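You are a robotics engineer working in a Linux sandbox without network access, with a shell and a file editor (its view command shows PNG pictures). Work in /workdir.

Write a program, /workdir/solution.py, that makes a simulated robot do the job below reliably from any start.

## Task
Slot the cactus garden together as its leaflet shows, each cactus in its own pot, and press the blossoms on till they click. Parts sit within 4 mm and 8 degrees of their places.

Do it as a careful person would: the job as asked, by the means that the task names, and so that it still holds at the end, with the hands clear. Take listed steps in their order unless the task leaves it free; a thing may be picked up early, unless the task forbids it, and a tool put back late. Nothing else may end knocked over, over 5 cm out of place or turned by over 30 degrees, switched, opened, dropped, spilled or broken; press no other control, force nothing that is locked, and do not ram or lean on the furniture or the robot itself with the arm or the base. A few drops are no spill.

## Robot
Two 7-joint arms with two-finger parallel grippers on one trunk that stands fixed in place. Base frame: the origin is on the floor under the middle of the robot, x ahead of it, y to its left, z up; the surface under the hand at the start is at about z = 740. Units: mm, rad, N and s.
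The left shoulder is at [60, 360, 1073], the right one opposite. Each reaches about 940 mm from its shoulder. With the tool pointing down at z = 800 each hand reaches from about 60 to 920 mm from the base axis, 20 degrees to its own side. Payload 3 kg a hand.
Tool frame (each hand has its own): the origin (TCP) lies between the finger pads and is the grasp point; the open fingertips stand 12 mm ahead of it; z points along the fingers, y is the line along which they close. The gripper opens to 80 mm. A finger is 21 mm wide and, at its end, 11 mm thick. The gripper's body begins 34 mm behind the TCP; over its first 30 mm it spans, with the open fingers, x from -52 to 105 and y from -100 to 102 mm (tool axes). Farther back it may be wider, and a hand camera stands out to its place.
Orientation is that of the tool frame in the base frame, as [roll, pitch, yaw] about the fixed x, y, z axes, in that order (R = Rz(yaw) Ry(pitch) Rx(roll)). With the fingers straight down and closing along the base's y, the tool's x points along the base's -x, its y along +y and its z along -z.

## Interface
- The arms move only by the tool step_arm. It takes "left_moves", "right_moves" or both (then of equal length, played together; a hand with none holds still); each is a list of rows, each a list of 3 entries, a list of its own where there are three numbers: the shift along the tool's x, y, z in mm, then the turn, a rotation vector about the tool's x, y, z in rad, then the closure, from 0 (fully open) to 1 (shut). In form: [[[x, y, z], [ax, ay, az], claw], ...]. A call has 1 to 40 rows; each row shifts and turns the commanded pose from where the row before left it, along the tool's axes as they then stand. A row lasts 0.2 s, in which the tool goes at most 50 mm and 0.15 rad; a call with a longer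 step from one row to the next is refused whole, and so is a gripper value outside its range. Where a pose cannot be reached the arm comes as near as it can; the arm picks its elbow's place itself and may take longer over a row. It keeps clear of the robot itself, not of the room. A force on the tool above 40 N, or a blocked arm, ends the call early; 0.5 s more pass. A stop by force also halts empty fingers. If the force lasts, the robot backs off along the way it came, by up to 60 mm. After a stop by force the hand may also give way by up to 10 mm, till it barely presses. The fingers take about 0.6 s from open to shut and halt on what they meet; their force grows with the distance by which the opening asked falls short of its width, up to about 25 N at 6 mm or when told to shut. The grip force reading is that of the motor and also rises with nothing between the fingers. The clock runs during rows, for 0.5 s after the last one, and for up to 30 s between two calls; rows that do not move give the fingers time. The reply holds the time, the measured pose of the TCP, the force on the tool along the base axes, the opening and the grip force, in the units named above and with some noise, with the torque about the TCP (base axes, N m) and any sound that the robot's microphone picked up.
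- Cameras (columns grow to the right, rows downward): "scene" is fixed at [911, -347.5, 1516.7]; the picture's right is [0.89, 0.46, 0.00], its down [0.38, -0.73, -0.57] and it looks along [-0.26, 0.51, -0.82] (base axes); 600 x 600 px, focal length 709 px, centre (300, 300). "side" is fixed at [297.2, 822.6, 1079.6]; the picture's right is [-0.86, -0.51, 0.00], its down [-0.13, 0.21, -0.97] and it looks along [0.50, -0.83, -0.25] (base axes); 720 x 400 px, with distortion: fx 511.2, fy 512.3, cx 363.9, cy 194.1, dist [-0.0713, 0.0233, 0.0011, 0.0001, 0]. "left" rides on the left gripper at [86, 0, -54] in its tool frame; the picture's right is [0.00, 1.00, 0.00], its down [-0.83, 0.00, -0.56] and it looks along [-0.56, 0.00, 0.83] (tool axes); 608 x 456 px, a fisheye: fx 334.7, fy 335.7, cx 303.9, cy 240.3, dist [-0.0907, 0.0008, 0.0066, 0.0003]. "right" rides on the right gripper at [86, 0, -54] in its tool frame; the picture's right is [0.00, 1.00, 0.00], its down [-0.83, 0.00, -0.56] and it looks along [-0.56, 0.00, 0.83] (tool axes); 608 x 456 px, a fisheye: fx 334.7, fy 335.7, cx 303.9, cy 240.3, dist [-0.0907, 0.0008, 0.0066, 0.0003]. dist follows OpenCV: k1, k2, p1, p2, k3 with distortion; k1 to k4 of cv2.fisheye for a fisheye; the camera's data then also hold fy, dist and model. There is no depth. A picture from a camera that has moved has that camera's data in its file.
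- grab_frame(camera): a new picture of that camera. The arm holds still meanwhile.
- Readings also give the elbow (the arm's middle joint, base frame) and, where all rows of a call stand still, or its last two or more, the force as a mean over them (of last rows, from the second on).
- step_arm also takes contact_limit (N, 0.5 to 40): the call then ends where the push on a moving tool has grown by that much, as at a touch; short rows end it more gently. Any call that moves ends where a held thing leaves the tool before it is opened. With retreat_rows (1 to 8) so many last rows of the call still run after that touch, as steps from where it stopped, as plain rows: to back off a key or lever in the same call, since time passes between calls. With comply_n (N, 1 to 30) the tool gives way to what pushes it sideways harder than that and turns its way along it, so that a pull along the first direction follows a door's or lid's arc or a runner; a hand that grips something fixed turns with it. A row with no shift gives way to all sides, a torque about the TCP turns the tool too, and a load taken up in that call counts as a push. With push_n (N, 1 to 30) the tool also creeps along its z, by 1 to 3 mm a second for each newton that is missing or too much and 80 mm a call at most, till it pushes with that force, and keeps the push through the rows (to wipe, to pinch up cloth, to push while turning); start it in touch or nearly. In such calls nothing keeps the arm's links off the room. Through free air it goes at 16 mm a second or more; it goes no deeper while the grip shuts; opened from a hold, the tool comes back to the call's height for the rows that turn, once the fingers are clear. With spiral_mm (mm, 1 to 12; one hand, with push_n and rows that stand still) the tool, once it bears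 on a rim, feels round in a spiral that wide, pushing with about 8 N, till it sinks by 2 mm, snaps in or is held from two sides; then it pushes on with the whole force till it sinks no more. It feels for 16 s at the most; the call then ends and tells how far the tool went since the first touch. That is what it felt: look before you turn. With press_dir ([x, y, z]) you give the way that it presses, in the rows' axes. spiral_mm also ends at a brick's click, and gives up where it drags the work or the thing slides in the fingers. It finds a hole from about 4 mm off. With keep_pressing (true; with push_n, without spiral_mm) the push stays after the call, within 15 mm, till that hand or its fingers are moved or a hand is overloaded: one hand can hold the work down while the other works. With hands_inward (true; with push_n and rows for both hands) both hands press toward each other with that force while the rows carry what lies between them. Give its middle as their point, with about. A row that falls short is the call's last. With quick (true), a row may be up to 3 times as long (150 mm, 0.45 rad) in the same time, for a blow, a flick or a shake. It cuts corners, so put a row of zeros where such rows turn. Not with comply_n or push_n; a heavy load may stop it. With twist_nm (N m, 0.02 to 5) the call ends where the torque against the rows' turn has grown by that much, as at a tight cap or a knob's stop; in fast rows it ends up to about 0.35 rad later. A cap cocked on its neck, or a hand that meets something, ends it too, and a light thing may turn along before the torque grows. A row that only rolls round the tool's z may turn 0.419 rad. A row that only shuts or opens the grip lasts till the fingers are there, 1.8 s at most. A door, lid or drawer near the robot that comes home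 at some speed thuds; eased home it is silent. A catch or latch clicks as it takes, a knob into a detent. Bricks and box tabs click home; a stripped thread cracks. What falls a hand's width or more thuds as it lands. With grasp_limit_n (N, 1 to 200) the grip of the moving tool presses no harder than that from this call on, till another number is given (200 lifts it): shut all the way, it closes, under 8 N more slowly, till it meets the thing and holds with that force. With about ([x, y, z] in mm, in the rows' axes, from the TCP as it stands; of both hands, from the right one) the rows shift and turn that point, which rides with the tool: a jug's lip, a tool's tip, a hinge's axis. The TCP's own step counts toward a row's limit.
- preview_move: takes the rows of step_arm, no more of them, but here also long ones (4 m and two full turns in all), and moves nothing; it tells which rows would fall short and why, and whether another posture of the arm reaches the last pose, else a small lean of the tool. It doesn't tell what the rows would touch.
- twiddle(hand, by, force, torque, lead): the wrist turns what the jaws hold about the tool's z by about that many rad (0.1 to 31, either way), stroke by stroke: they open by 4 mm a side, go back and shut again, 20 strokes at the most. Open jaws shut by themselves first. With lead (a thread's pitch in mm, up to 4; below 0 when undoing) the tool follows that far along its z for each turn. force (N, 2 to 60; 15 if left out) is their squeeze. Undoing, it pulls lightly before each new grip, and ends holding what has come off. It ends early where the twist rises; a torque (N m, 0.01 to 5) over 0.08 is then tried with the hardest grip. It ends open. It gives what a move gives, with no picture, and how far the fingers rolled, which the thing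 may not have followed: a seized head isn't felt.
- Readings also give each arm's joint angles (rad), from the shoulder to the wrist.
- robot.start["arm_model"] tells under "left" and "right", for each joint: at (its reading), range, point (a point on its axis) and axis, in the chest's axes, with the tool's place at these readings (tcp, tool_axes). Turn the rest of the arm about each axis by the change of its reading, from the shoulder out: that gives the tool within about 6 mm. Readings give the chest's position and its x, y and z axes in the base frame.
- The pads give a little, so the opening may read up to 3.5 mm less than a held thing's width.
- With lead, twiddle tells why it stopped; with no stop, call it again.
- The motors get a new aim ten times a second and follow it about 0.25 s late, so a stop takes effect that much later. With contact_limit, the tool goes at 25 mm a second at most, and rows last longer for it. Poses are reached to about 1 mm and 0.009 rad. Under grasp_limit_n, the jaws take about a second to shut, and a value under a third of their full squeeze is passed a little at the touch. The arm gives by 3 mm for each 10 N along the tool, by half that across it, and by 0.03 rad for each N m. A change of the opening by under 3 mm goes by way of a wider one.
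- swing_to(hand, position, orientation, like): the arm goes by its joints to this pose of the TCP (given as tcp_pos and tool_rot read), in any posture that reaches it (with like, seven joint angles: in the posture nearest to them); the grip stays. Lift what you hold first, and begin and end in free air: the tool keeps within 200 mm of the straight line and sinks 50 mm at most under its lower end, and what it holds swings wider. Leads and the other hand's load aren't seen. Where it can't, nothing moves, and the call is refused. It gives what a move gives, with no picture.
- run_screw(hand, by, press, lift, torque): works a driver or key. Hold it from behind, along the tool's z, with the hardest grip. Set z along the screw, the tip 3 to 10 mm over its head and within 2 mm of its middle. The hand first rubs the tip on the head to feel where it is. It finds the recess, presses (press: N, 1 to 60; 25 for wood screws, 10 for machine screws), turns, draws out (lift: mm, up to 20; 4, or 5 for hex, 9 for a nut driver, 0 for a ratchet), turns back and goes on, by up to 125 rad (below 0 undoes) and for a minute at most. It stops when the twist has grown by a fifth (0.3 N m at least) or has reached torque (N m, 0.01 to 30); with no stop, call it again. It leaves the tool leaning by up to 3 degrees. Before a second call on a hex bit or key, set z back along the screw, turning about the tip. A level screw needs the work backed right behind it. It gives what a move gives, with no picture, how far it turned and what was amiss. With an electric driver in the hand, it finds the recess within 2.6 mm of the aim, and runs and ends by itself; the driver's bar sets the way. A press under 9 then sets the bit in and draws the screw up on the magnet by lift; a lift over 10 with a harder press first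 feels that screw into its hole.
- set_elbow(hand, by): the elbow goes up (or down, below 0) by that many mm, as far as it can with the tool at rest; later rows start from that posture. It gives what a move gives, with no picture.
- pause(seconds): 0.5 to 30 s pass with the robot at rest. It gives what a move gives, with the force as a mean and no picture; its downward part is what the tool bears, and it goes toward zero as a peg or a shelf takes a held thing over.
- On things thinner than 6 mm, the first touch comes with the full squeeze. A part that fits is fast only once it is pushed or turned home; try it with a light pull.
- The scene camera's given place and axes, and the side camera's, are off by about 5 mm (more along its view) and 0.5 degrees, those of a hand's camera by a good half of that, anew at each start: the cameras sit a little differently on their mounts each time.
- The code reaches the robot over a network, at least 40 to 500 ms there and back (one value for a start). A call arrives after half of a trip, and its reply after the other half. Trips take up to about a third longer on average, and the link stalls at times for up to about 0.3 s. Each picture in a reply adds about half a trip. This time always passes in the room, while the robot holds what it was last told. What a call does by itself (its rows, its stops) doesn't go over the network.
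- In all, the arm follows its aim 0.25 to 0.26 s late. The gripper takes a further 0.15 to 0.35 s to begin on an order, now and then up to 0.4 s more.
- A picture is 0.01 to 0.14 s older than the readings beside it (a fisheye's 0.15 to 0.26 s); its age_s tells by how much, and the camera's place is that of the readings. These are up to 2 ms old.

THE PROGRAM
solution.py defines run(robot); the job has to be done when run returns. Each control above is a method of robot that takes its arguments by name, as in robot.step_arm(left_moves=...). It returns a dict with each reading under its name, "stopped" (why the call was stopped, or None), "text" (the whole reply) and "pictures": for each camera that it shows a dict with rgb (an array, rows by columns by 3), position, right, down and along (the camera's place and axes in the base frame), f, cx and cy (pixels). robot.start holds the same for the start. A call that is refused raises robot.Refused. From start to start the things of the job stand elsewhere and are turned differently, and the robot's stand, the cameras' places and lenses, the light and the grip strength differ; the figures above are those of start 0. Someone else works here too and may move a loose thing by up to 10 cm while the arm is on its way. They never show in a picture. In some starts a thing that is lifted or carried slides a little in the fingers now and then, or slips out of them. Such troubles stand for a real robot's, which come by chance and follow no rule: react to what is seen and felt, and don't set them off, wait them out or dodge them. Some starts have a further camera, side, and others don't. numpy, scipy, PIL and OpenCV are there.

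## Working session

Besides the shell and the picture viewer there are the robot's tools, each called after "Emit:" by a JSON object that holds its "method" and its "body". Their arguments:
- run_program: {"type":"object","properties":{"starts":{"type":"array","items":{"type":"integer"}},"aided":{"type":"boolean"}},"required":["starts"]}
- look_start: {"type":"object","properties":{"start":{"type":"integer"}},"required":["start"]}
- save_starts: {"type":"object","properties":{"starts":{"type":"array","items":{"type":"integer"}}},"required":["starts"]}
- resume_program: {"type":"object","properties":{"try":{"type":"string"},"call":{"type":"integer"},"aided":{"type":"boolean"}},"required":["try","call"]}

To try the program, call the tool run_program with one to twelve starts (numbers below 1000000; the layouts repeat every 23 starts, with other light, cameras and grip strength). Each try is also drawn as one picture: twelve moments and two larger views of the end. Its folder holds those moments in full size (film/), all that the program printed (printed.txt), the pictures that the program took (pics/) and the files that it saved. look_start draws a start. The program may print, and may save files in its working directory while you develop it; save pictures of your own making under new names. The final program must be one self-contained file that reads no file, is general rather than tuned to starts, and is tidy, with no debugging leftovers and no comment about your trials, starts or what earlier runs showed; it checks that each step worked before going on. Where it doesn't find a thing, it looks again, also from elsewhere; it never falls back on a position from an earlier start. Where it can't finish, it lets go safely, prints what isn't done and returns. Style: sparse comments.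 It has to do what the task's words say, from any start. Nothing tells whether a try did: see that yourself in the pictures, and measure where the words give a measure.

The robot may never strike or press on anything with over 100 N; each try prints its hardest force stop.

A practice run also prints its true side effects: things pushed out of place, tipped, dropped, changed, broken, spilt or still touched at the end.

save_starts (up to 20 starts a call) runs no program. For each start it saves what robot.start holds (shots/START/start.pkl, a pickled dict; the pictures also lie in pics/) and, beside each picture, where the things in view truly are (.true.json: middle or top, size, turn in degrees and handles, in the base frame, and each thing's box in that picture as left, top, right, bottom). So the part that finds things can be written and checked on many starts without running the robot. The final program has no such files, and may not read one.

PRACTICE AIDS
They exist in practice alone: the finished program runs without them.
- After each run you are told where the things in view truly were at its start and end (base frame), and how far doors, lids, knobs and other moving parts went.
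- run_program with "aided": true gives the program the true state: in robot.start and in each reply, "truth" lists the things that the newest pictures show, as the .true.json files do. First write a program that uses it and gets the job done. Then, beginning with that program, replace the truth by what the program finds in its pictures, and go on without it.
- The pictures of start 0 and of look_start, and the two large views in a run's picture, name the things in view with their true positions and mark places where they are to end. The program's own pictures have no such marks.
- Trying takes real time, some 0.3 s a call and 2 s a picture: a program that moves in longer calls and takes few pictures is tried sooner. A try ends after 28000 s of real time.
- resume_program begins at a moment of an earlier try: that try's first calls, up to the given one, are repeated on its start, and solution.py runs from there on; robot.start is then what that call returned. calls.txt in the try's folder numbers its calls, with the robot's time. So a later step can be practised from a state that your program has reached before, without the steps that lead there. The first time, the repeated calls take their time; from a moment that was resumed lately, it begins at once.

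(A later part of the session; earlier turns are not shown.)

```bash
cd /workdir && cat src/c_vision.py
```

```text
# ---------------------------------------------------------------- finding things in pictures


def spread(mm, degrees):
    return np.r_[np.ones(3) * mm, np.radians(np.ones(3) * degrees)]


class Link:
    """An uncertain pose: the estimate, and the prior's mean and deviation along its own axes."""

    def __init__(self, pose, sigma):
        self.set(pose, sigma)

    def set(self, pose, sigma=None):
        self.pose, self.mean = pose.copy(), pose.copy()
        if sigma is not None:
            self.sigma = sigma


def compose(chain):
    T = np.eye(4)
    for link in chain:
        T = T @ link.pose
    return T


class Thing:
    def __init__(self, name, shape, pose=None):
        self.name, self.shape, self.carrier = name, shape, None
        self.origin = self.aim = None  # where it was picked up, and where it's being taken
        self.missing = self.strayed = self.clicked = False
        self.link = Link(np.eye(4) if pose is None else pose, spread(3, 3))

    @property
    def chain(self):
        return (self.carrier.chain if self.carrier else []) + [self.link]

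    @property
    def pose(self):
        return compose(self.chain)

    def put(self, pose, sigma=None, carrier=None):
        """Sets the pose in the room; from now on the thing rides on the carrier, a hand or a thing."""
        self.carrier = carrier
        self.link.set(inv(compose(carrier.chain)) @ pose if carrier else pose, sigma)


def ancestors(thing):
    return [thing] + (ancestors(thing.carrier) if isinstance(thing.carrier, Thing) else [])


def white_point(rgb):
    """Chroma and brightness of the grey things that fill most of a picture."""
    pixels = rgb[::3, ::3].reshape(-1, 3).astype(float)
    pixels = pixels[(pixels.min(1) > 50) & (pixels.max(1) < 245)]
    logs = np.log(pixels + 4)
    chroma, centre = logs[:, (0, 2)] - logs[:, 1:2], np.zeros(2)
    for radius in np.repeat([0.25, 0.15, 0.1, 0.07, 0.05], 4):
        near = np.linalg.norm(chroma - centre, axis=1) < radius
        centre = chroma[near].mean(0)
    return centre, np.median(pixels[near].mean(1))


class Picture:
    def __init__(self, data, chain, white, hands):
        self.chain, self.hands, self.data = chain, hands, data
        self.rgb = cv2.GaussianBlur(data["rgb"].astype(np.float32), (0, 0), 0.6)
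        logs = np.log(self.rgb + 4)
        self.chroma = logs[..., (0, 2)] - logs[..., 1:2] - white[0].astype(np.float32)
        self.light = np.log((self.rgb.max(2) + self.rgb.mean(2) + 2) / (2 * np.float32(white[1])))
        self.maps = {}

    @property
    def pose(self):
        return compose(self.chain)

    def without(self, things):
        """A copy in which the things have lost their colour."""
        blank = copy.copy(self)
        blank.chroma, blank.maps = self.chroma.copy(), {}
        for thing in things:
            uv, seen = self.project(act(inv(self.pose) @ thing.pose, thing.shape.hull))
            if seen.any():
                cv2.fillConvexPoly(blank.chroma, cv2.convexHull(uv[seen].astype(np.int32)), (0, 0))
        return blank

    def likeness(self, colour):
        """How much each pixel is like the colour, from 0 to 255."""
        if colour not in self.maps:
            red, blue, dim, bright = list(COLOURS.values())[colour]
            centre = np.float32([red, blue])
            size = np.linalg.norm(centre)
            off = self.chroma - centre
            along = off @ unit(centre)
            across = (off ** 2).sum(2) - along ** 2
            along = np.where(along > 0, along / (0.06 + 0.5 * size), along / (0.05 + 0.25 * size))
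            beyond = np.maximum(0, np.maximum(np.log(dim) - self.light, self.light - np.log(bright)))
            cost = along ** 2 + across / (0.05 + 0.13 * size) ** 2 + (beyond / 0.15) ** 2
            self.maps[colour] = np.rint(255 * np.exp(-cost / 2)).astype(np.uint8)
        return self.maps[colour]

    def project(self, points):
        """Pixels of points in the camera's frame, and which of them are in the picture."""
        d, (k1, k2, k3, k4) = self.data, map(float, self.data["dist"])
        r = np.hypot(points[..., 0], points[..., 1]) + 1e-9
        angle = np.arctan2(r, points[..., 2])
        a = np.minimum(angle, 1.4) ** 2
        scale = angle * (1 + a * (k1 + a * (k2 + a * (k3 + a * k4)))) / r
        u, v = points[..., 0] * scale * d["f"] + d["cx"], points[..., 1] * scale * d["fy"] + d["cy"]
        rows, columns = self.light.shape
        return np.stack([u, v], -1), (angle < 1.02) & (u > 4) & (v > 4) & (u < columns - 5) & (v < rows - 5)


def hidden(eye, points, hands, things, own=None):
    """Which world points lie behind a hand or one of the things, seen from the eye."""
    blocked = np.zeros(len(points), bool)
    solids = [(pose, boxes, None) for pose, boxes in hands]
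    for pose, boxes, thing in solids + [(t.pose, t.shape.boxes, t) for t in things]:
        flat = thing is not None and thing.shape.mask is not None
        if thing is not None and thing is own and not flat:
            continue
        back = inv(pose)
        start = act(back, points)
        rays = act(back, eye) - start + 1e-9
        margin = np.array([-1.5, 1.5] if thing is None else [0, 0])[:, None, None]
        cuts = (boxes[:, :, None] + margin - start) / rays
        near, far = cuts.min(1).max(-1), cuts.max(1).min(-1)
        near = np.maximum(near, 0.6 / np.linalg.norm(rays, axis=1))
        hit = ((near < far) & (far < 1)).any(0)
        if flat and hit.any():
            along = np.linspace(near[0, hit], far[0, hit], 12)[..., None]
            depth = thing.shape.covers(start[hit] + along * rays[hit])
            hit[hit] = (depth > (0.5 if thing is own else -0.7)).any(0)
        blocked |= hit
    return blocked


def sample(image, uv):
    uv = uv.astype(np.float32)
    return cv2.remap(image, uv[..., 0], uv[..., 1], cv2.INTER_LINEAR, borderMode=cv2.BORDER_REPLICATE)


def colour_match(pictures, shape, poses, most=200):
    """How well the pictures show the shape's colours, for each of many poses."""
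    total, count = np.zeros(len(poses)), np.zeros(len(poses))
    stride = len(shape.skin) // most + 1
    skin = shape.skin[np.random.default_rng(0).permutation(len(shape.skin))[::stride]].astype(np.float32)
    for picture in pictures:
        local = (inv(picture.pose) @ poses).astype(np.float32)
        turned = local[:, :3, :3].transpose(0, 2, 1)
        points = skin[:, :3] @ turned + local[:, None, :3, 3]
        towards = unit((turned @ -local[:, :3, 3:])[..., 0])
        uv, seen = picture.project(points)
        weight = seen * np.clip(3 * towards @ skin[:, 3:6].T - 0.3, 0, 1) * skin[:, 7] * stride
        for colour in np.unique(skin[:, 6]):
            of = skin[:, 6] == colour
            total += (sample(picture.likeness(int(colour)), uv[:, of]) * weight[:, of]).sum(1) / 255
        count += weight.clip(0).sum(1)
    return total / (count + 0.3)


def brighter(pictures, inside, outside, poses):
    """How much brighter the inside points look than their partners, for each of many poses."""
    total, count = np.zeros(len(poses)), np.zeros(len(poses))
    for picture in pictures:
        local = inv(picture.pose) @ poses
        (a, seen), (b, _) = (picture.project(points @ local[:, :3, :3].transpose(0, 2, 1) + local[:, None, :3, 3])
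                             for points in (inside, outside))
        total += (seen * np.clip(sample(picture.light, a) - sample(picture.light, b), -0.3, 0.3)).sum(1)
        count += seen.sum(1)
    return total / (count + len(inside) / 2) / 0.3


def taken(things, shape, poses):
    """For each of many poses, whether the shape's middle would lie in one of the things."""
    inside, middles = np.zeros(len(poses), bool), poses[:, :3] @ (0, 0, shape.height / 2, 1)
    for thing in things:
        local, boxes = act(inv(thing.pose), middles)[:, None], thing.shape.boxes
        inside |= ((local > boxes[:, 0] - (4, 4, 0)) & (local < boxes[:, 1] + (4, 4, 0))).all(2).any(1)
    return inside


def scattered(centre, extent):
    """Random places and headings round the centre."""
    count = int(np.clip(np.prod(extent) / 3, 3000, 24000))
    places = np.random.default_rng(0).uniform(-1, 1, (count, 3)) * (*extent, np.pi)
    T = np.tile(np.eye(4), (count, 1, 1))
    T[:, :3, :3] = Rotation.from_euler("z", places[:, 2:]).as_matrix()
    T[:, :2, 3] = places[:, :2]
    return centre @ T


def tumbled(poses):
    """The poses, half of them leaning."""
    rng, poses = np.random.default_rng(1), poses.copy()
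    lean = rng.normal(size=(len(poses), 3)) * rng.choice((0, 0, 0, 0.3, 0.3, 0.8), (len(poses), 1))
    poses[:, :3, :3] = Rotation.from_rotvec(lean).as_matrix() @ poses[:, :3, :3]
    return poses


def search(pictures, shape, poses, others, keep, tilting):
    """Leads many poses to the few free ones at which the shape best matches the colours."""
    rng, middle = np.random.default_rng(0), shift(z=shape.height / 2)
    score = colour_match(pictures, shape, poses, 30)
    for count, brood, mm, rad in ((6 * keep, 60, 9, 0.3), (3 * keep, 60, 4, 0.12), (2 * keep, 60, 2, 0.05), (keep, 1, 0, 0)):
        chosen, score, poses = [], score - taken(others, shape, poses), poses @ middle
        marks = np.c_[poses[:, :3, 3], poses[:, :3, 2] * 30 * tilting]
        for i in np.argsort(-score)[:2000]:
            if len(chosen) < count and (np.linalg.norm(marks[chosen] - marks[i], axis=1) > 22).all():
                chosen.append(i)
        poses = np.repeat(poses[chosen], brood, 0)
        noise = rng.normal(size=(len(poses), 6)) * (mm, mm, tilting * mm / 2, tilting * rad / 2, tilting * rad / 2, rad)
        noise[::brood] = 0
        poses[:, :3, 3] += noise[:, :3]
        poses[:, :3, :3] = Rotation.from_rotvec(noise[:, 3:]).as_matrix() @ poses[:, :3, :3]
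        poses = poses @ inv(middle)
        score = colour_match(pictures, shape, poses)
    return list(zip(poses, score))


class Sighting:
    """A thing's predicted edges in one picture, and the picture's edges beside each of them."""

    def __init__(self, picture, thing, scene, reach):
        self.picture, self.thing = picture, thing
        edges = thing.shape.edges
        camera = picture.pose
        local = inv(camera) @ thing.pose
        points = act(local, edges[:, :3])
        facing = -(edges[:, 6:12].reshape(-1, 2, 3) @ local[:3, :3].T * unit(points)[:, None]).sum(-1)
        uv, seen = picture.project(points)
        slope = np.stack([picture.project(points + 0.01 * e)[0] - uv for e in np.eye(3)], -1) / 0.01
        tangent = np.einsum("nij,nj->ni", slope, edges[:, 3:6] @ local[:3, :3].T)
        length = np.linalg.norm(tangent, axis=1)
        hole = edges[:, 13] == COLOUR["hole"]
        outline = (facing.max(1) > 0) & (facing.min(1) < 0)
        seen &= np.where(edges[:, 14], outline, np.where(hole, facing[:, 0], facing.max(1)) > 0.08) & (length > 0.4)
        seen[seen] = ~hidden(camera[:3, 3], act(camera, points[seen]), picture.hands, scene, thing)
        self.count = seen.sum()
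        if not self.count:
            return
        self.edges, self.uv, facing, hole = edges[seen], uv[seen], facing[seen], hole[seen]
        tangent = unit(tangent[seen])
        self.normal = tangent[:, ::-1] * (1, -1)
        self.points = act(camera, points[seen])
        self.gradient = np.einsum("ni,nij->nj", self.normal, slope[seen]) @ camera[:3, :3].T
        self.weight = np.minimum(1, length[seen] * thing.shape.step / 4)

        offsets = np.arange(-reach - 2, reach + 2.1, 0.5)
        line = self.uv[:, None] + offsets[:, None] * self.normal[:, None]
        profile = sum(sample(picture.rgb, line + k * tangent[:, None]) for k in (-1, 0, 1)) / 3
        change = profile[:, 4:-2] - profile[:, 2:-4]
        strength = np.linalg.norm(change, axis=2)
        before, here, after = strength[:, :-2], strength[:, 1:-1], strength[:, 2:]
        contrast = here / (profile[:, 4:-4].mean(2) + 25)
        self.offsets = offsets[4:-4]
        self.found = self.offsets + 0.25 * (after - before) / np.maximum(2 * here - before - after, 1e-6)
        cue, cues = np.zeros(here.shape), np.zeros((self.count, 1))
        for side, part in ((0, slice(7, -1)), (1, slice(1, -7))):
            for colour in np.unique(self.edges[:, 12 + side]).astype(int):
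                of = (self.edges[:, 12 + side] == colour) & (facing[:, side] > 0.15)
                if colour < COLOUR["hole"] and of.any():
                    cue[of] += sample(picture.likeness(colour), line[of][:, part]) / 255
                    cues[of] += 1
        cue = np.where(cues > 0, cue / np.maximum(cues, 1), 0.5)
        darker = np.where(hole[:, None] & (change[:, 1:-1].sum(2) < 0), 0.05, 1)
        peak = (here >= before) & (here > after)
        self.merit = peak * contrast ** 2 / (contrast ** 2 + 0.07 ** 2) * (0.25 + 0.75 * cue) * darker

    def jacobian(self, link):
        J = np.zeros((self.count, 6))
        for sign, chain in ((1, self.thing.chain), (-1, self.picture.chain)):
            if link in chain:
                frame = compose(chain[:chain.index(link) + 1])
                g = self.gradient @ frame[:3, :3]
                J += sign * np.c_[g, np.cross(act(inv(frame), self.points), g)]
        return J

    def match(self, expected, tolerance):
        value = self.merit * np.exp(-0.5 * np.minimum(((self.found - expected[:, None]) / tolerance) ** 2, 60))
        best = np.arange(self.count), value.argmax(1)
        return np.where(value[best] > 0, self.found[best], expected), value[best]


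def sightings(pictures, things, scene, reach):
    found = [Sighting(p, t, scene, reach) for p in pictures for t in things]
    return [s for s in found if s.count >= 4]


def align(pictures, things, scene, link, sigma, reach=14):
    """Coarse search for one link's pose, within about twice sigma."""
    seen = sightings(pictures, things, scene, reach)
    if not seen:
        return
    J = np.vstack([s.jacobian(link) for s in seen])
    merit = np.vstack([s.merit * s.weight[:, None] for s in seen]).astype(np.float32)
    keep = slice(None, None, len(J) // 500 + 1)
    J, merit = J[keep], merit[keep]
    rng = np.random.default_rng(0)
    tries = rng.normal(size=(3000, 6)) * sigma
    tries[0] = 0
    for blur, stride in ((3.5, 0.3), (2.5, 0.15), (2.0, 0.07), (1.5, 0.0)):
        kernel = np.exp(-0.5 * (np.arange(-8, 9) / blur) ** 2)
        padded = np.pad(merit, ((0, 0), (9, 9)))
        table = np.max([np.roll(padded, k - 8, 1) * w for k, w in enumerate(kernel)], 0)
        cells = np.rint((tries @ J.T + reach) * 2 + 9).clip(0, table.shape[1] - 1).astype(int)
        score = table[np.arange(len(J)), cells].mean(1) - 0.002 * ((tries / sigma) ** 2).sum(1)
        best = tries[np.argsort(-score)[:30]]
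        tries = np.vstack([best, np.repeat(best, 40, 0) + rng.normal(size=(1200, 6)) * sigma * stride])
    link.pose = link.pose @ twist(best[0])


def refine(pictures, things, scene, links, reaches=(5, 3, 2)):
    """Least-squares fit of the links to the pictures' edges."""
    sigma = np.concatenate([link.sigma for link in links])
    for reach in reaches:
        seen = sightings(pictures, things, scene, reach)
        rows = [np.hstack([s.jacobian(link) for link in links]) for s in seen]
        prior = np.concatenate([between(link.pose, link.mean) for link in links])
        step = np.zeros(len(prior))
        for tolerance in np.geomspace(reach / 2, max(0.7, reach / 4), 4):
            stiffness = 1 / (sigma ** 2 + (prior - step) ** 2 / 4)  # a prior that's far off counts less
            H, b = np.diag(stiffness), stiffness * prior
            for s, J in zip(seen, rows):
                found, value = s.match(J @ step, tolerance)
                weighted = J.T * (s.weight * value)
                H += weighted @ J
                b = b + weighted @ found
            step = np.linalg.solve(H, b)
        for link, d in zip(links, step.reshape(-1, 6)):
            link.pose = link.pose @ twist(d)


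def agreement(pictures, things, scene, unseen=0.0):
    """The share of the things' visible edges that the pictures bear out."""
    seen = sightings(pictures, things, scene, 2)
    borne_out = sum(s.weight @ s.match(np.zeros(s.count), 1.0)[1] for s in seen)
    return (borne_out + 5 * unseen) / (sum(s.weight.sum() for s in seen) + 5)


def colour_shown(pictures, thing, scene):
    """How much of the thing's own colour the pictures show where it would be in view."""
    skin, shown = thing.shape.skin, 0
    skin = skin[(skin[:, 7] > 0) & (skin[:, 6] == COLOUR.get(thing.shape.colour))]
    points, normals = act(thing.pose, skin[:, :3]), skin[:, 3:6] @ thing.pose[:3, :3].T
    for picture in pictures if len(skin) else ():
        eye = picture.pose[:3, 3]
        uv, seen = picture.project(act(inv(picture.pose), points))
        facing = np.sqrt((unit(eye - points) * normals).sum(1).clip(0))
        seen &= ~hidden(eye, points, picture.hands, scene, thing)
        shown += (seen * facing * (sample(picture.likeness(int(skin[0, 6])), uv[None]) / 255 - 0.15)).mean()
    return max(shown, 0)


def line_up(pictures, things, scene, link, wide, leaps=()):
    """Fits the link near its prior and, if that fits clearly better, after a leap or up to twice wide from there."""
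    pose, mean, results = link.pose, link.mean, []
    for leap in [None, np.eye(4), *leaps]:
        link.pose, link.mean = pose, mean
        if leap is not None:
            link.pose = leap @ pose
            align(pictures, things, scene, link, wide, 30)
            link.set(link.pose)
        align(pictures, things, scene, link, link.sigma * 0.7)
        refine(pictures, things, scene, [link], (4, 2))
        colour = np.sqrt(0.02 + sum(colour_shown(pictures, thing, scene) for thing in things))
        results.append((agreement(pictures, things, scene) * colour * (0.8 if results else 1), link.pose, link.mean))
    best = max(results, key=lambda r: r[0])
    if best is not results[0]: log("  wide", things[0].name, np.array([r[0] for r in results]) / results[0][0], between(pose, best[1]) * DEG)
    _, link.pose, link.mean = best
```

```bash
cd /workdir && cat src/d_arm.py
```

```text
# ---------------------------------------------------------------- the arms

DOWN = turn("y", 180)
UPPER_ARM, FOREARM, HAND = np.array([(82.5, 0, 316), (-82.5, 0, 384), (-88, 0, 207)])
SPARE = 10.0  # how much wider than a part the fingers open
FLAT_HELD = np.r_[2, 0.3, 2, np.radians([0.7, 2.5, 0.7])]
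BULK_HELD = np.r_[2, 0.8, 2, np.radians([1.5, 2.5, 1.5])]


class Trouble(Exception):
    """Something went wrong that another attempt may mend."""


class Lost(Trouble):
    """Something went wrong for good."""


def raised(T, by):
    return shift(z=by) @ T


def camera_pose(data):
    T = shift(*data["position"])
    T[:3, :3] = Rotation.from_matrix(np.column_stack([data["right"], data["down"], data["along"]])).as_matrix()
    return T


def distance_to_boxes(points, boxes):
    if not len(points):
        return 100.0
    points = np.ascontiguousarray(points.T)
    outside = np.maximum(boxes[:, 0, :, None] - points, points - boxes[:, 1, :, None])
    deepest = outside.max(1).min()
    return deepest if deepest < 0 else np.sqrt((np.maximum(outside, 0) ** 2).sum(1).min())


def straight(A, B, step, turn_step=0.13):
    """Poses along the straight way from A to B."""
    d = between(A, B)
    n = int(max(np.linalg.norm(d[:3]) / step, np.linalg.norm(d[3:]) / turn_step)) + 1
    return [A @ twist(d * (i + 1) / n) for i in range(n)]


def spin(axis, angles):
    """Rotation matrices about y (1) or z (2)."""
    R, i, j = np.zeros(np.shape(angles) + (3, 3)), (axis + 1) % 3, (axis + 2) % 3
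    R[..., axis, axis], R[..., i, i], R[..., j, j] = 1, np.cos(angles), np.cos(angles)
    R[..., j, i], R[..., i, j] = np.sin(angles), -np.sin(angles)
    return R


class Joints:
    """An arm's kinematics. Angles count as in the left arm; times mirror they are this arm's readings."""

    def __init__(self, start, side):
        model = start["arm_model"][side]
        self.root = shift(*start["chest position"])
        self.root[:3, :3] = np.transpose(start["chest axes"])
        self.root = self.root @ shift(*model["point"][0])
        self.mirror = np.ones(7) if side == "left" else np.array([-1, 1, -1, 1, -1, 1, -1])
        self.limits, self.known = np.sort(np.transpose(model["range"]) * self.mirror, 0), {}
        self.limits[0, 3] = 0.65  # the arm is nearly straight there

    def frames(self, q):
        """The elbow, the wrist and the tool's pose."""
        R = self.root[:3, :3] @ spin(2, -q[0]) @ spin(1, q[1]) @ spin(2, -q[2])
        elbow = self.root[:3, 3] + R @ UPPER_ARM
        R = R @ spin(1, q[3])
        wrist = elbow + R @ FOREARM
        R = R @ spin(2, -q[4]) @ spin(1, q[5])
        T = shift(*wrist + R @ HAND)
        T[:3, :3] = R @ spin(2, -q[6])
        return elbow, wrist, T

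    def margin(self, q):
        return np.degrees(np.minimum(q - self.limits[0], self.limits[1] - q).min(-1))

    def solutions(self, T):
        """Joint angles that give the pose, for many angles of the last joint."""
        q7 = np.tile(np.linspace(*self.limits[:, 6], 200), 2)
        R = T[:3, :3] @ spin(2, q7)
        reach = T[:3, 3] @ R - HAND
        a, b = np.linalg.norm(UPPER_ARM), np.linalg.norm(FOREARM)
        with np.errstate(invalid="ignore"):
            q4 = np.arccos(((reach ** 2).sum(1) - a * a - b * b) / (2 * a * b)) + np.arccos(UPPER_ARM @ FOREARM / a / b)
            span = UPPER_ARM @ spin(1, q4) + FOREARM
            q5 = np.arcsin(reach[:, 1] / span[:, 0])
        q5[200:] = np.copysign(np.pi, q5[200:]) - q5[200:]
        q6 = np.arctan2(span[:, 0] * np.cos(q5), span[:, 2]) - np.arctan2(reach[:, 0], reach[:, 2])
        R = R @ spin(1, -q6) @ spin(2, q5) @ spin(1, -q4)
        side = -np.sign(R[:, 2, 0])
        q1, q3 = -np.arctan2(side * R[:, 1, 2], side * R[:, 0, 2]), np.arctan(R[:, 2, 1] / R[:, 2, 0])
        return np.c_[q1, side * np.arccos(R[:, 2, 2].clip(-1, 1)), q3, q4, q5, q6, q7]

    def posture(self, T, like=None):
        """The angles for the pose, or None: elbow high, wrist bent, joints far from their stops and near to like."""
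        key = T.round(2).tobytes(), like is None or like.tobytes()
            q = self.solutions(inv(self.root) @ T)
            q = q[(self.margin(q) > 2) & (np.abs(q[:, 2]) < 1.2)]
            cost = q[:, 2] ** 2 + (q[:, 4] / 2) ** 2 + 10 / np.minimum(self.margin(q), 30) + (0.3 - q[:, 5]).clip(0)
            cost += 0 if like is None else ((q - like) ** 2).sum(1) / 2
            self.known[key] = q[cost.argmin()] if len(q) else None

    def spheres(self, q):
        """Centres and radii that enclose the arm from the elbow on."""
        elbow, wrist, T = self.frames(q)
        hand = np.array([(0, y, -85, 58) for y in (-60, -20, 20, 60)] + [(0, 80, -55, 42), (0, -80, -55, 42)] + [
            (90, 0, -66, 32), (0, 45, -12, 30), (0, -45, -12, 30), (0, 0, -135, 62), (0, 0, -210, 75)])
        return np.vstack([np.c_[act(T, hand[:, :3]), hand[:, 3]], np.c_[np.linspace(wrist, elbow, 7), np.full(7, 75)]])


class Arm:
    def __init__(self, robot, side):
        self.robot, self.side, self.sign = robot, side, 1 if side == "left" else -1
        self.reply, self.joints = robot.start, Joints(robot.start, side)
        self.shoulder = self.joints.root[:3, 3]
        self.opening, self.held, self.slip = self.width, None, Link(np.eye(4), spread(1, 1))
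        self.shunned = []  # poses at which something went wrong
        self.arrive(self.reading)
        first = robot.start["pictures"][side]
        self.mount = Link(inv(self.pose) @ camera_pose(first), spread(3, 0.5))
        self.white = white_point(first["rgb"])

    @property
    def pose(self):
        return self.link.pose

    @property
    def chain(self):
        return [self.link, self.slip]

    @property
    def reading(self):
        T = shift(*self.reply[self.side + "_tcp_pos"])
        T[:3, :3] = Rotation.from_euler("xyz", self.reply[self.side + "_tool_rot"]).as_matrix()
        return T

    @property
    def angles(self):
        return self.joints.mirror * self.reply[self.side + "_joint angles"]

    @property
    def width(self):
        return self.reply[self.side + "_gripper_width"]

    @property
    def force(self):
        return np.array(self.reply[self.side + "_force"])

    @property
    def boxes(self):
        """What of the hand blocks a camera's sight; the bracket doesn't."""
        return hand_boxes(self.width)[:-1]

    def arrive(self, pose):
        self.link = Link(pose, spread(0.5, 0.15))

    def slack(self, T):
        """Degrees left to the nearest stop of a joint, or 0 out of reach."""
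        q = self.joints.posture(T)
        return 0 if q is None else self.joints.margin(q)

    def spheres(self, T=None, q=None):
        """Spheres round the arm and what it holds, as it stands or with the hand at T."""
        q = self.angles if T is None else self.joints.posture(T) if q is None else q
        if not self.held:
            return self.joints.spheres(q)
        load = act((self.pose if T is None else T) @ inv(self.pose) @ self.held.pose, self.held.shape.hull[::10])
        return np.vstack([self.joints.spheres(q), np.c_[load, np.zeros(len(load))]])

    def rows(self, poses):
        closure = float(np.clip(1 - self.opening / 80, 0, 1))
        steps = [between(A, B) for A, B in zip([self.pose] + poses, poses)]
        return {self.side + "_moves": [[d[:3].tolist(), d[3:].tolist(), closure] for d in steps]}

    def reaches(self, poses):
        return "fall short" not in self.robot.preview_move(**self.rows(poses))["text"]

    def run(self, poses, **options):
        """Plays the poses as rows. Returns whether the hand got to the last one."""
        for first in range(0, len(poses), 40):
            batch, start = poses[first:first + 40], self.pose
            self.reply = self.robot.step_arm(**self.rows(batch), **options)
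            if self.reply["stopped"] or "out of reach" in self.reply["text"]:
                on_line = re.search(r"stopped in row (\d+).*on the row's line", self.reply["text"])
                rows = list(zip([start] + batch, batch))[:int(on_line[1])][-4:] if on_line else []
                way = [T for A, B in rows for T in straight(A, B, 0.3)] or [self.reading]
                self.arrive(min(way, key=lambda T: np.linalg.norm((T - self.reading)[:3, 3])))
                self.check_hold()
                return False
            self.settle(batch[-1], gap(start, batch[-1])[0])
            self.check_hold()
        return True

    def check_hold(self):
        """Notes a click of the held part; raises Trouble if the fingers have lost it."""
        part = self.held
        if not part:
            return
        part.clicked |= "snap" in self.reply["text"] or "click" in self.reply["text"]
        if self.width < 0.6 * part.shape.size.min():
            self.held, part.missing, part.strayed = None, True, True
            part.put(part.pose)
            raise Trouble("the %s has slipped out of the hand" % part.name)

    def settle(self, target, distance):
        """After a short move the commanded pose is more exact than the reading."""
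        off, angle = gap(target, self.reading)
        trust = 0.3 * min(1, distance / 80) if off < 4 and angle < 1.2 else 0.6
        self.arrive(target @ twist(trust * between(target, self.reading)))

    def move(self, target, step=30, **options):
        pause = [] if "contact_limit" in options else [target] * 2
        return self.run(straight(self.pose, target, step) + pause, **options)

    def swing(self, target, angles):
        """Goes there by the joints. Returns False if the robot won't."""
        try:
            self.reply = self.robot.swing_to(
                hand=self.side, position=target[:3, 3].tolist(),
                orientation=Rotation.from_matrix(target[:3, :3]).as_euler("xyz").tolist(),
                like=(angles * self.joints.mirror).tolist())
        except self.robot.Refused as e:
            log("refused", str(e)[:60], self.side, target[:3, 3], self.pose[:3, 3], *DEBUG_APART(self, target))
            return False
        if self.reply["stopped"]:
            self.arrive(self.reading)
            self.check_hold()
            raise Trouble("the %s hand was stopped on its way: %s" % (self.side, self.reply["stopped"]))
        self.settle(target, 100)
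        self.check_hold()
        if np.abs(self.angles - angles).max() > 0.2 or gap(target, self.reading)[0] > 3.5: log("SWING", self.angles - angles, gap(target, self.reading))
        return True

    def glide(self, target, angles):
        """Goes there in rows along the way that the joints would take. Returns whether it could."""
        stops = [self.pose] + [self.joints.frames(q)[2] for q in np.linspace(self.angles, angles, 7)[1:-1]] + [target]
        poses = [T for A, B in zip(stops, stops[1:]) for T in straight(A, B, 40)]
        log("glide", len(poses), target[:3, 3], self.pose[:3, 3])
        return len(poses) <= 40 and self.reaches(poses) and self.run(poses + [target] * 2)

    def grip(self, opening):
        self.opening = opening
        self.run([self.pose])

    def close_on(self, part, width):
        """Shuts the fingers; opens them again and returns False unless they stop on the part."""
        self.grip(0)
        log(" width", self.width, width, self.force)
        least = min(width, part.shape.size[0]) if part.shape.guise else width
        gripped = least - 3.7 < self.width < width + 3
        if not gripped:
            self.grip(min(width + SPARE, 80))
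        return gripped

    def hold(self, part, pose):
        self.held, self.slip = part, Link(np.eye(4), FLAT_HELD if self.width < 8 else BULK_HELD)
        part.put(pose, carrier=self)
```

```bash
cd /workdir && cat src/e_cell.py src/f_survey.py
```

```text
# ---------------------------------------------------------------- the workplace

TABLE = 740.0
STANDING = np.r_[6, 6, 0.4, np.radians([0.3, 0.3, 6])]
LEANING = np.r_[6, 6, 0.6, np.radians([0.5, 3, 6])]
AT_REST = np.r_[2.5, 2.5, 0.4, np.radians([0.2, 0.2, 2])]
PLAY = np.r_[0.8, 0.8, 0.3, np.radians([0.5, 1.5, 1.5])]
BLOCKS = {"pegged rack": (170, 116, 22), "broad rack": (210, 80, 22), "fence block": (36, 230, 16)}
RACKS = {"fence": "fence block", "broad": "broad rack", "sign": "broad rack", "pegged": "pegged rack", "blossom": "pegged rack"}
CACTI = {"round": "blue", "tall": "orange", "paddle": "cream"}


class Space:
    """Distances from the things on the table."""

    def __init__(self, things, table):
        self.points, self.table, self.cells = np.vstack([act(t.pose, t.shape.hull) for t in things]), table, {}

    def room(self, T, boxes, most=30):
        low, high = boxes[:, 0].min(0) - most, boxes[:, 1].max(0) + most
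        lowest = (boxes * T[2, :3]).min(1).sum(1).min() + T[2, 3]
        reach = T[:2, 3] + (np.sort(np.stack([low, high], -1) * T[:2, :3, None]).sum(1)).T
        key = (*np.floor(reach[0] / 40), *np.ceil(reach[1] / 40), np.floor((lowest - most) / 10))
        if key not in self.cells:
            inside = (self.points > np.r_[key[:2], key[4] / 4] * 40) & (self.points < np.r_[key[2:4], np.inf] * 40)
            self.cells[key] = self.points[inside.all(1)].T.copy()
        local = T[:3, :3].T @ (self.cells[key] - T[:3, 3:])
        near = local[:, ((local > low[:, None]) & (local < high[:, None])).all(0)]
        return min(distance_to_boxes(near.T, boxes), lowest - self.table, most)

    def hand_room(self, T, opening, most=30):
        return self.room(T, CORES, self.room(T, hand_boxes(opening), most) + BULGE) - BULGE


class Relief:
    """The heights of the table and of the solid things on it, as they would bear the given thing."""

    def __init__(self, cell, thing):
        hull, heights = thing.shape.hull, np.full((400, 500), cell.table, np.float32)
        self.points = np.random.default_rng(0).permutation(hull)[:60].astype(np.float32)
        for other in cell.scene:
            if other.shape.mask is None and thing not in ancestors(other):
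                points = act(other.pose, other.shape.hull)
                np.maximum.at(heights, self.cells(points), points[:, 2])
        self.heights = cv2.morphologyEx(heights, cv2.MORPH_CLOSE, np.ones((5, 5)))

    @staticmethod
    def cells(points):
        return (points[..., 0] / 4).astype(int).clip(0, 399), (points[..., 1] / 4 + 250).astype(int).clip(0, 499)

    def clearances(self, poses):
        points = self.points @ np.swapaxes(poses[..., :3, :3], -1, -2) + poses[..., None, :3, 3]
        return points[..., 2] - self.heights[self.cells(points)]

    def rested(self, poses):
        poses = poses.copy()
        poses[:, 2, 3] -= np.partition(self.clearances(poses), 2)[:, 2]
        return poses

    def bears(self, pose):
        clearances = self.clearances(pose)
        return np.quantile(clearances, 0.15) > -8 and clearances.min() < 30


def apart(a, b):
    return (np.linalg.norm(a[:, None, :3] - b[:, :3], axis=2) - a[:, None, 3] - b[:, 3]).min()


class Cell:
    """Both arms and what is known of the things round them."""

    def __init__(self, robot):
        self.robot = robot
        self.arms = [Arm(robot, "left"), Arm(robot, "right")]
        self.things, self.table, self.wall = {}, TABLE, shift(2000)
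        self.blind = []  # camera places from which something was not to be seen

    @property
    def scene(self):
        return list(self.things.values())

    def other(self, arm):
        return self.arms[arm is self.arms[0]]

    def space(self, *without):
        return Space([t for t in self.scene if t not in without and t.carrier not in self.arms], self.table)

    def on_table(self, pose):
        """Whether a thing at that pose stands upright on the table itself."""
        return leaning(pose) < 3 and pose[2, 3] < self.table + 3

    def stretch(self):
        """A test for whether a point lies over the stretch of table that the things stand on."""
        back = inv(self.wall)
        used = act(back, self.space().points)[:, :2]
        low, high = used.min(0), np.minimum(used.max(0), (-100, np.inf))
        return lambda point: ((low < act(back, point)[:2]) & (act(back, point)[:2] < high)).all()

    def wall_room(self, spheres):
        """An arm's distance from the wall and, for its wrist and forearm, from the leaflets."""
        wrist = spheres[spheres[:, 3] > 70, :3]
        sheets = [distance_to_boxes(act(inv(t.pose), wrist), t.shape.boxes) - 55 for t in self.scene if t.name == "leaflet"]
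        return min(sheets + [-(act(inv(self.wall), spheres[:, :3])[:, 0] + spheres[:, 3]).max()])

    def rests(self, arm, poses=()):
        """Places for the idle hand before its own shoulder; first those clear of the other hand at the poses."""
        other = self.other(arm)
        spheres = np.vstack([other.spheres()] + [other.spheres(T) for T in poses if other.slack(T)])
        places = [shift(*arm.shoulder) @ turn("z", angle * arm.sign) @ shift(out, 0, up) @ DOWN
                  for out, up in ((370, -60), (290, -120), (400, 150)) for angle in (10, 0, -10, -20, -30, -40, -50)]
        places = [T for T in places if arm.slack(T)]
        return sorted(places, key=lambda T: -min(apart(arm.spheres(T), spheres), 1.5 * self.wall_room(arm.spheres(T)), 90))

    def picture(self, arm, data=None):
        data = data or self.robot.grab_frame(camera=arm.side)["pictures"][arm.side]
        return Picture(data, [arm.link, arm.mount], arm.white, [(a.pose, a.boxes) for a in self.arms])

    def view(self, arm, target, azimuth, elevation, distance):
        """The hand's pose whose camera looks at the target from that direction."""
        camera = (shift(*target) @ turn("z", azimuth) @ turn("y", 90 + elevation) @ turn("z", 90)
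                  @ shift(z=-distance))
        return camera @ inv(arm.mount.pose)

    def route(self, arm, goal, caution, insist):
        """Poses and joint angles that lead to the goal clear of the things and the other arm, or None.

        With more caution (0 to 3), the way draws farther back towards the robot.
        If it insists, the arm may also keep to the posture that it has."""
        space, spheres = self.space(), self.other(arm).spheres()
        start, joints, checked = arm.pose, arm.joints, {}
        grip = inv(start) @ arm.held.pose if arm.held else None
        error = start - joints.frames(arm.angles)[2]

        def margins(q, T):
            room, own = space.hand_room(T, arm.width), arm.spheres(T, q)
            if arm.held:
                room = min(room, space.room(raised(T @ grip, -10), arm.held.shape.boxes))
            return np.array([room, apart(own, spheres), self.wall_room(own)])

        def clear(A, a, B, b):
            n = int(gap(A, B)[0] / 10 + np.abs(b - a).max() / 0.06) + 1
            for f in np.random.default_rng(0).permutation(n) / n + 1 / n:
                q = a + f * (b - a)
                T = joints.frames(q)[2] + (A is start) * (1 - f) * error
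                eased = [least + 0.15 * np.linalg.norm(T[:2, 3] - place) for place, least in tight]
                if (T[2, 3] < min(A[2, 3], B[2, 3]) - 40 or np.linalg.norm((T - A - f * (B - A))[:3, 3]) > 170
                        or (margins(q, T) < np.min(eased + [(15, 20, 30)], 0)).any()):
                    return False
            return True

        def in_stages(A, B):
            """The straight way with two stops, at which the hand is turned as the joints would turn it."""
            a, b = joints.posture(A), joints.posture(B)
            stops = [] if a is None or b is None else [(f, joints.frames(a + f * (b - a))[2]) for f in (1 / 3, 2 / 3)]
            return [A] + [shift(*(A + f * (B - A) - T)[:3, 3]) @ T for f, T in stops] + [B]

        def drawn(T, pull, rise):
            return shift(*unit((arm.shoulder - T[:3, 3]) * (1, 1, 0)) * pull) @ raised(T, max(0, rise))

        if not arm.slack(goal):
            return None
        tight = [(T[:2, 3], margins(q, T) - 2) for q, T in ((arm.angles, start), (joints.posture(goal), goal))]
        options, rest = [] if caution else [[]], self.rests(arm)[0]
        for pull, height in itertools.product((0, 80, 180)[caution:], range(820, 1120, 20)):
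            if height > min(start[2, 3], goal[2, 3]) + 10:
                ends = [drawn(T, pull, height - T[2, 3]) for T in (start, goal)]
                options += [ends[1:], ends[:1]] * (not caution) + [ends] + [in_stages(*ends)] * (height > 1000)
        steps = (0, 60), (80, 60), (0, 0), (0, 130), (80, 130), (80, 220), (180, 220)
        options += [[drawn(start, *a), rest, drawn(goal, *b)] for a, b in itertools.product(steps, steps)]
        for steady, option in itertools.product((False, True)[:1 + insist], options):
            way = [(start, arm.angles)]
            for T in [T for T in option if min(max(gap(T, start)), max(gap(T, goal))) > 5] + [goal]:
                way.append((T, joints.posture(T, way[-1][1] if steady else None)))
                key = way[-1][1] is not None and np.r_[way[-2][1], way[-1][1]].tobytes()
                if key not in checked:
                    checked[key] = key and clear(*way[-2], *way[-1])
                if not checked[key]:
                    break
            else:
                return way[1:]
        return None

    def travel(self, arm, goal, insist=True):
        """Takes the hand to the goal; if the robot won't swing there by any route, then row by row."""
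        for caution in (0, 1, 2, 3) if insist else (0,):
            way = self.route(arm, goal, caution, insist)
            if way is None and not caution:
                return False
            if way and all(arm.swing(*stop) for stop in way):
                return True
        way = insist and self.route(arm, goal, 0, insist)
        return bool(way) and all(arm.swing(*stop) or arm.glide(*stop) for stop in way)

    def park(self, arm, poses=()):
        if not any(gap(arm.pose, T)[0] < 20 or self.travel(arm, T) for T in self.rests(arm, poses)[:5]):
            raise Trouble("the %s hand finds no way out" % arm.side)

    def look(self, arm, target, azimuth, elevation, distance):
        """A picture from about that direction, in a list that is empty if the arm can't get there."""
        T = self.view(arm, target, azimuth, elevation, distance)
        for _ in range(20):
            if arm.slack(T) < 8:
                T = shift(*unit((arm.shoulder - T[:3, 3]) * (1, 1, 0)) * 12) @ T
        T = raised(T, max(0, self.table + 175 - T[2, 3]))
        usable = arm.slack(T) >= 8 and min(self.space().hand_room(T, arm.width), self.wall_room(arm.spheres(T))) > 25
        return [self.picture(arm)] if usable and self.travel(arm, T, insist=False) else []

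    def overview(self, place, distance=320, directions=((-60, 55), (0, 70), (45, 50))):
        """Pictures from a few sides, by the hands that are free."""
        pictures = []
        for arm in sorted(self.arms, key=lambda a: np.linalg.norm(a.shoulder - place)):
            if not arm.held and len(pictures) < 3:
                self.park(self.other(arm), [shift(*place + 150 * Z) @ DOWN])
                for azimuth, elevation in directions:
                    pictures += self.look(arm, place, heading(self.things["base"].pose) + azimuth * arm.sign, elevation, distance)
        return pictures

    def fit(self, pictures, things, mounts=False):
        links = [t.carrier.slip if t.carrier in self.arms else t.link for t in things]
        hands = [p.chain[0] for p in pictures] + [t.carrier.link for t in things if t.carrier in self.arms]
        extra = list(dict.fromkeys(hands)) + [a.mount for a in self.arms if mounts]
        refine(pictures, things, self.scene, links + extra)

    def try_places(self, pictures, thing, places, sigma):
        """Fits the thing from each of the places, leaving it where it was; returns (quality, pose), the best first."""
        results, link, carrier = [], thing.link, thing.carrier
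        scene = [t for t in self.scene if t is not thing] + [thing]
        for pose in places:
            thing.link, thing.carrier = Link(pose, sigma), None
            if thing.shape.size.max() > 150:
                align(pictures, [thing], scene, thing.link, sigma * (1.5, 1.5, 0.5, 0.1, 0.1, 0.4), 30)
            align(pictures, [thing], scene, thing.link, sigma * 0.5)
            refine(pictures, [thing], scene, [thing.link], (3, 2))
            colour = colour_match(pictures, thing.shape, thing.pose[None])[0]
            results.append((np.sqrt(max(colour, 0) * agreement(pictures, [thing], scene)), thing.pose))
        thing.link, thing.carrier = link, carrier
        return best_first(results)

    def seek(self, pictures, thing, guesses, sigma, tilting=False):
        """Searches the pictures for the thing, from sets of random poses; returns (quality, pose), the best first."""
        shape, others = thing.shape, [t for t in self.scene if thing not in ancestors(t)]
        twins = [t for t in others if t.shape.colour == shape.colour]
        blanked = [picture.without(twins) for picture in pictures] if thing in self.scene else pictures
        hits = [hit for poses in guesses for hit in search(blanked, shape, poses, others, 4, tilting)]
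        hits.sort(key=lambda hit: -hit[1])
        places = [T @ turn("z", angle) for T, score in hits[:8] for angle in {0, shape.guise}
                  if score > max(0.1, 0.6 * hits[0][1])]
        return [r for r in self.try_places(pictures, thing, places, sigma) if not taken(others, shape, r[1][None])]

    def find(self, pictures, thing, centre, extent, height, sigma, least):
        """Searches for a thing that stands round the centre and enters it where it's found."""
        centre = shift(*centre[:2, 3], self.table + height) @ turn("z", heading(centre))
        results = self.seek(pictures, thing, [scattered(centre, extent)], sigma)
        if not results or results[0][0] < 0.4: log("find", thing.name, [round(float(r[0]), 2) for r in results], results[0][1][:3, 3] if results else None)
        if not results or results[0][0] < least:
            return False
        thing.put(results[0][1], sigma)
        self.things[thing.name] = thing
        return True


class Survey(Cell):
    # target (back, out), azimuth (outward), elevation, distance
    VIEWS = [((0, 40), -70, 55, 270), ((0, 0), -115, 62, 260), ((0, 40), 0, 78, 250),
             ((10, 110), -15, 38, 310), ((60, 200), 45, 58, 290), ((110, 270), 5, 72, 290),
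             ((0, 120), 75, 45, 290)]

    def find_board(self, pictures):
        board, self.things = Thing("base", board_shape()), {}
        for attempt in range(4):
            if self.find(pictures, board, shift(650), (280, 550), 0, np.r_[8, 8, 3, STANDING[3:]], 0.25):
                break
            pictures = []
            for arm in self.arms:
                arm.move(shift(480 + 40 * attempt, arm.sign * (330 - 50 * attempt), 1100) @ DOWN)
                pictures.append(self.picture(arm))
        else:
            raise Lost("the garden base is not to be seen")
        if board.pose[:2, 0] @ board.pose[:2, 3] < 0:
            board.link.set(board.pose @ turn("z", 180))
        self.find_leaflets(pictures, board)
        return board, pictures

    def find_leaflets(self, pictures, board):
        """The garden's leaflet stands behind the base, in a row with another kit's and close to the wall."""
        along, up, lean = spaced(-200, 200, 16), spaced(20, 130, 8), turn("y", -60)
        edges = [np.vstack([lattice([d], along, [0]), lattice(up, [d - 210, 210 - d], [0])]) for d in (4, -5)]

        def best(centre, angles, backs, sides, neighbours=(0,), count=None):
            places = np.array([centre @ turn("z", a) @ shift(x, y) for a, x, y in lattice(angles, backs, sides)])
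            scores = sum(brighter(pictures, edges[0][:count], edges[1][:count], places @ shift(y=y) @ lean)
                         for y in neighbours)
            return scores.max(), places[scores.argmax()]

        own = shift(*board.pose[:2, 3], self.table + 4) @ turn("z", heading(board.pose))
        own = best(own, spaced(-8, 8, 0.7), spaced(110, 190, 2), [0], count=len(along))[1]
        own = best(own, [0], [0], spaced(-200, 200, 3))[1]
        rows = []
        for side in (-1, 1):
            row = best(own, spaced(-3, 3, 0.3), spaced(-6, 6, 2), (-3, 0, 3), (0, 660 * side))[1]
            rows.append((*best(row, [0], [0], side * spaced(480, 900, 3)), row))
        score, other, own = best_first(rows)[0]
        log("leaflet", own[:3, 3], heading(own), other[:3, 3], [round(float(r[0]), 2) for r in rows])
        self.wall = own @ shift(195)
        self.things["leaflet"] = Thing("leaflet", leaflet_shape(), own @ lean)
        self.things["other leaflet"] = Thing("leaflet", leaflet_shape(), other @ lean)
        self.things["other kit"] = Thing("other kit", neighbour_shape(), raised(other, -4))
        if score < 0.3:
            del self.things["other leaflet"], self.things["other kit"]

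    def survey(self):
        """Finds the base and the parts, and begins anew if the base is moved meanwhile."""
        from_above = [self.picture(a, self.robot.start["pictures"][a.side]) for a in self.arms]
        for _ in range(3):
            (board, from_above), pictures = self.find_board(from_above), []
            for arm in self.arms:
                self.park(self.other(arm))
                for (back, out), azimuth, elevation, distance in self.VIEWS:
                    target = act(board.pose, np.array([back, out * arm.sign, 16]))
                    pictures += self.look(arm, target, heading(board.pose) + azimuth * arm.sign, elevation, distance)
            self.calibrate(pictures, board)
            if min(agreement([picture], [board], self.scene, 0.5) for picture in pictures) > 0.35:
                break
            for arm in self.arms:
                arm.mount.pose, self.table = arm.mount.mean, TABLE
                self.park(arm)
            from_above = [self.picture(arm) for arm in self.arms]
        else:
            raise Lost("the views of the garden base don't agree")
        self.find_leaflets(from_above + pictures, board)
        self.find_kit(pictures)
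        self.fit(pictures, [t for t in self.scene if len(t.shape.edges)], mounts=True)
        self.table = board.pose[2, 3]
        for arm in self.arms:
            arm.mount.set(arm.mount.pose)
        for name, thing in self.things.items():
            rack = self.things.get(RACKS.get(name.split()[0])) if name not in BLOCKS else None
            thing.put(thing.pose, PLAY if rack else AT_REST, rack)
        return pictures

    def calibrate(self, pictures, board):
        """Finds how the cameras sit on the hands, from the base seen in many ways."""
        board.link.sigma = np.r_[10, 10, 2, np.radians([0.1, 0.1, 5])]
        board.link.set(shift(*board.pose[:2, 3], TABLE) @ turn("z", heading(board.pose)))
        for wide in (spread(6, 0.5), spread(2, 0.2)):
            for picture in pictures:
                hand = picture.chain[0]
                hand.pose = hand.mean
                align([picture], [board], self.scene, hand, wide, 30)
            self.fit(pictures, [board], mounts=True)
        self.table = board.pose[2, 3]
        turned = self.try_places(pictures, board, [board.pose, board.pose @ turn("z", 180)], STANDING)
        board.link.set(turned[0][1], STANDING)

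    def find_kit(self, pictures):
        def locate(name, shape, centre, extent, height=0, sigma=STANDING):
            thing = Thing(name, shape)
            for side in (0, 0.6, -0.6, None):
                if self.find(pictures, thing, centre, extent, height, sigma, 0.32 if side == 0 else 0.25):
                    return thing.pose
                if side is not None:
                    pictures.extend(self.overview(act(centre, side * extent[1] * Y)))
            raise Lost("the %s is not to be found" % name)

        garden = self.things["base"].pose
        racks = {name: locate(name, block_shape(*size), garden, (190, 400)) for name, size in BLOCKS.items()}
        locate("fence", plate_shape("fence", "white", 10), racks["fence block"], (5, 5), 6, LEANING)
        for kind, cactus in itertools.product(("broad", "pegged"), CACTI):
            name = kind + " " + cactus
            locate(name, plate_shape(name, cactus, 24), racks[kind + " rack"], (110, 60), 4, LEANING)
        locate("sign", plate_shape("sign", "yellow", 10), racks["broad rack"], (110, 60), 12, LEANING)
        for i in range(3):
            locate("blossom %d" % i, blossom_shape(), racks["pegged rack"], (90, 70), 22)
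        for colour in POCKETS:
            locate(colour + " pot", pot_shape(colour), garden @ shift(50), (220, 450))
```

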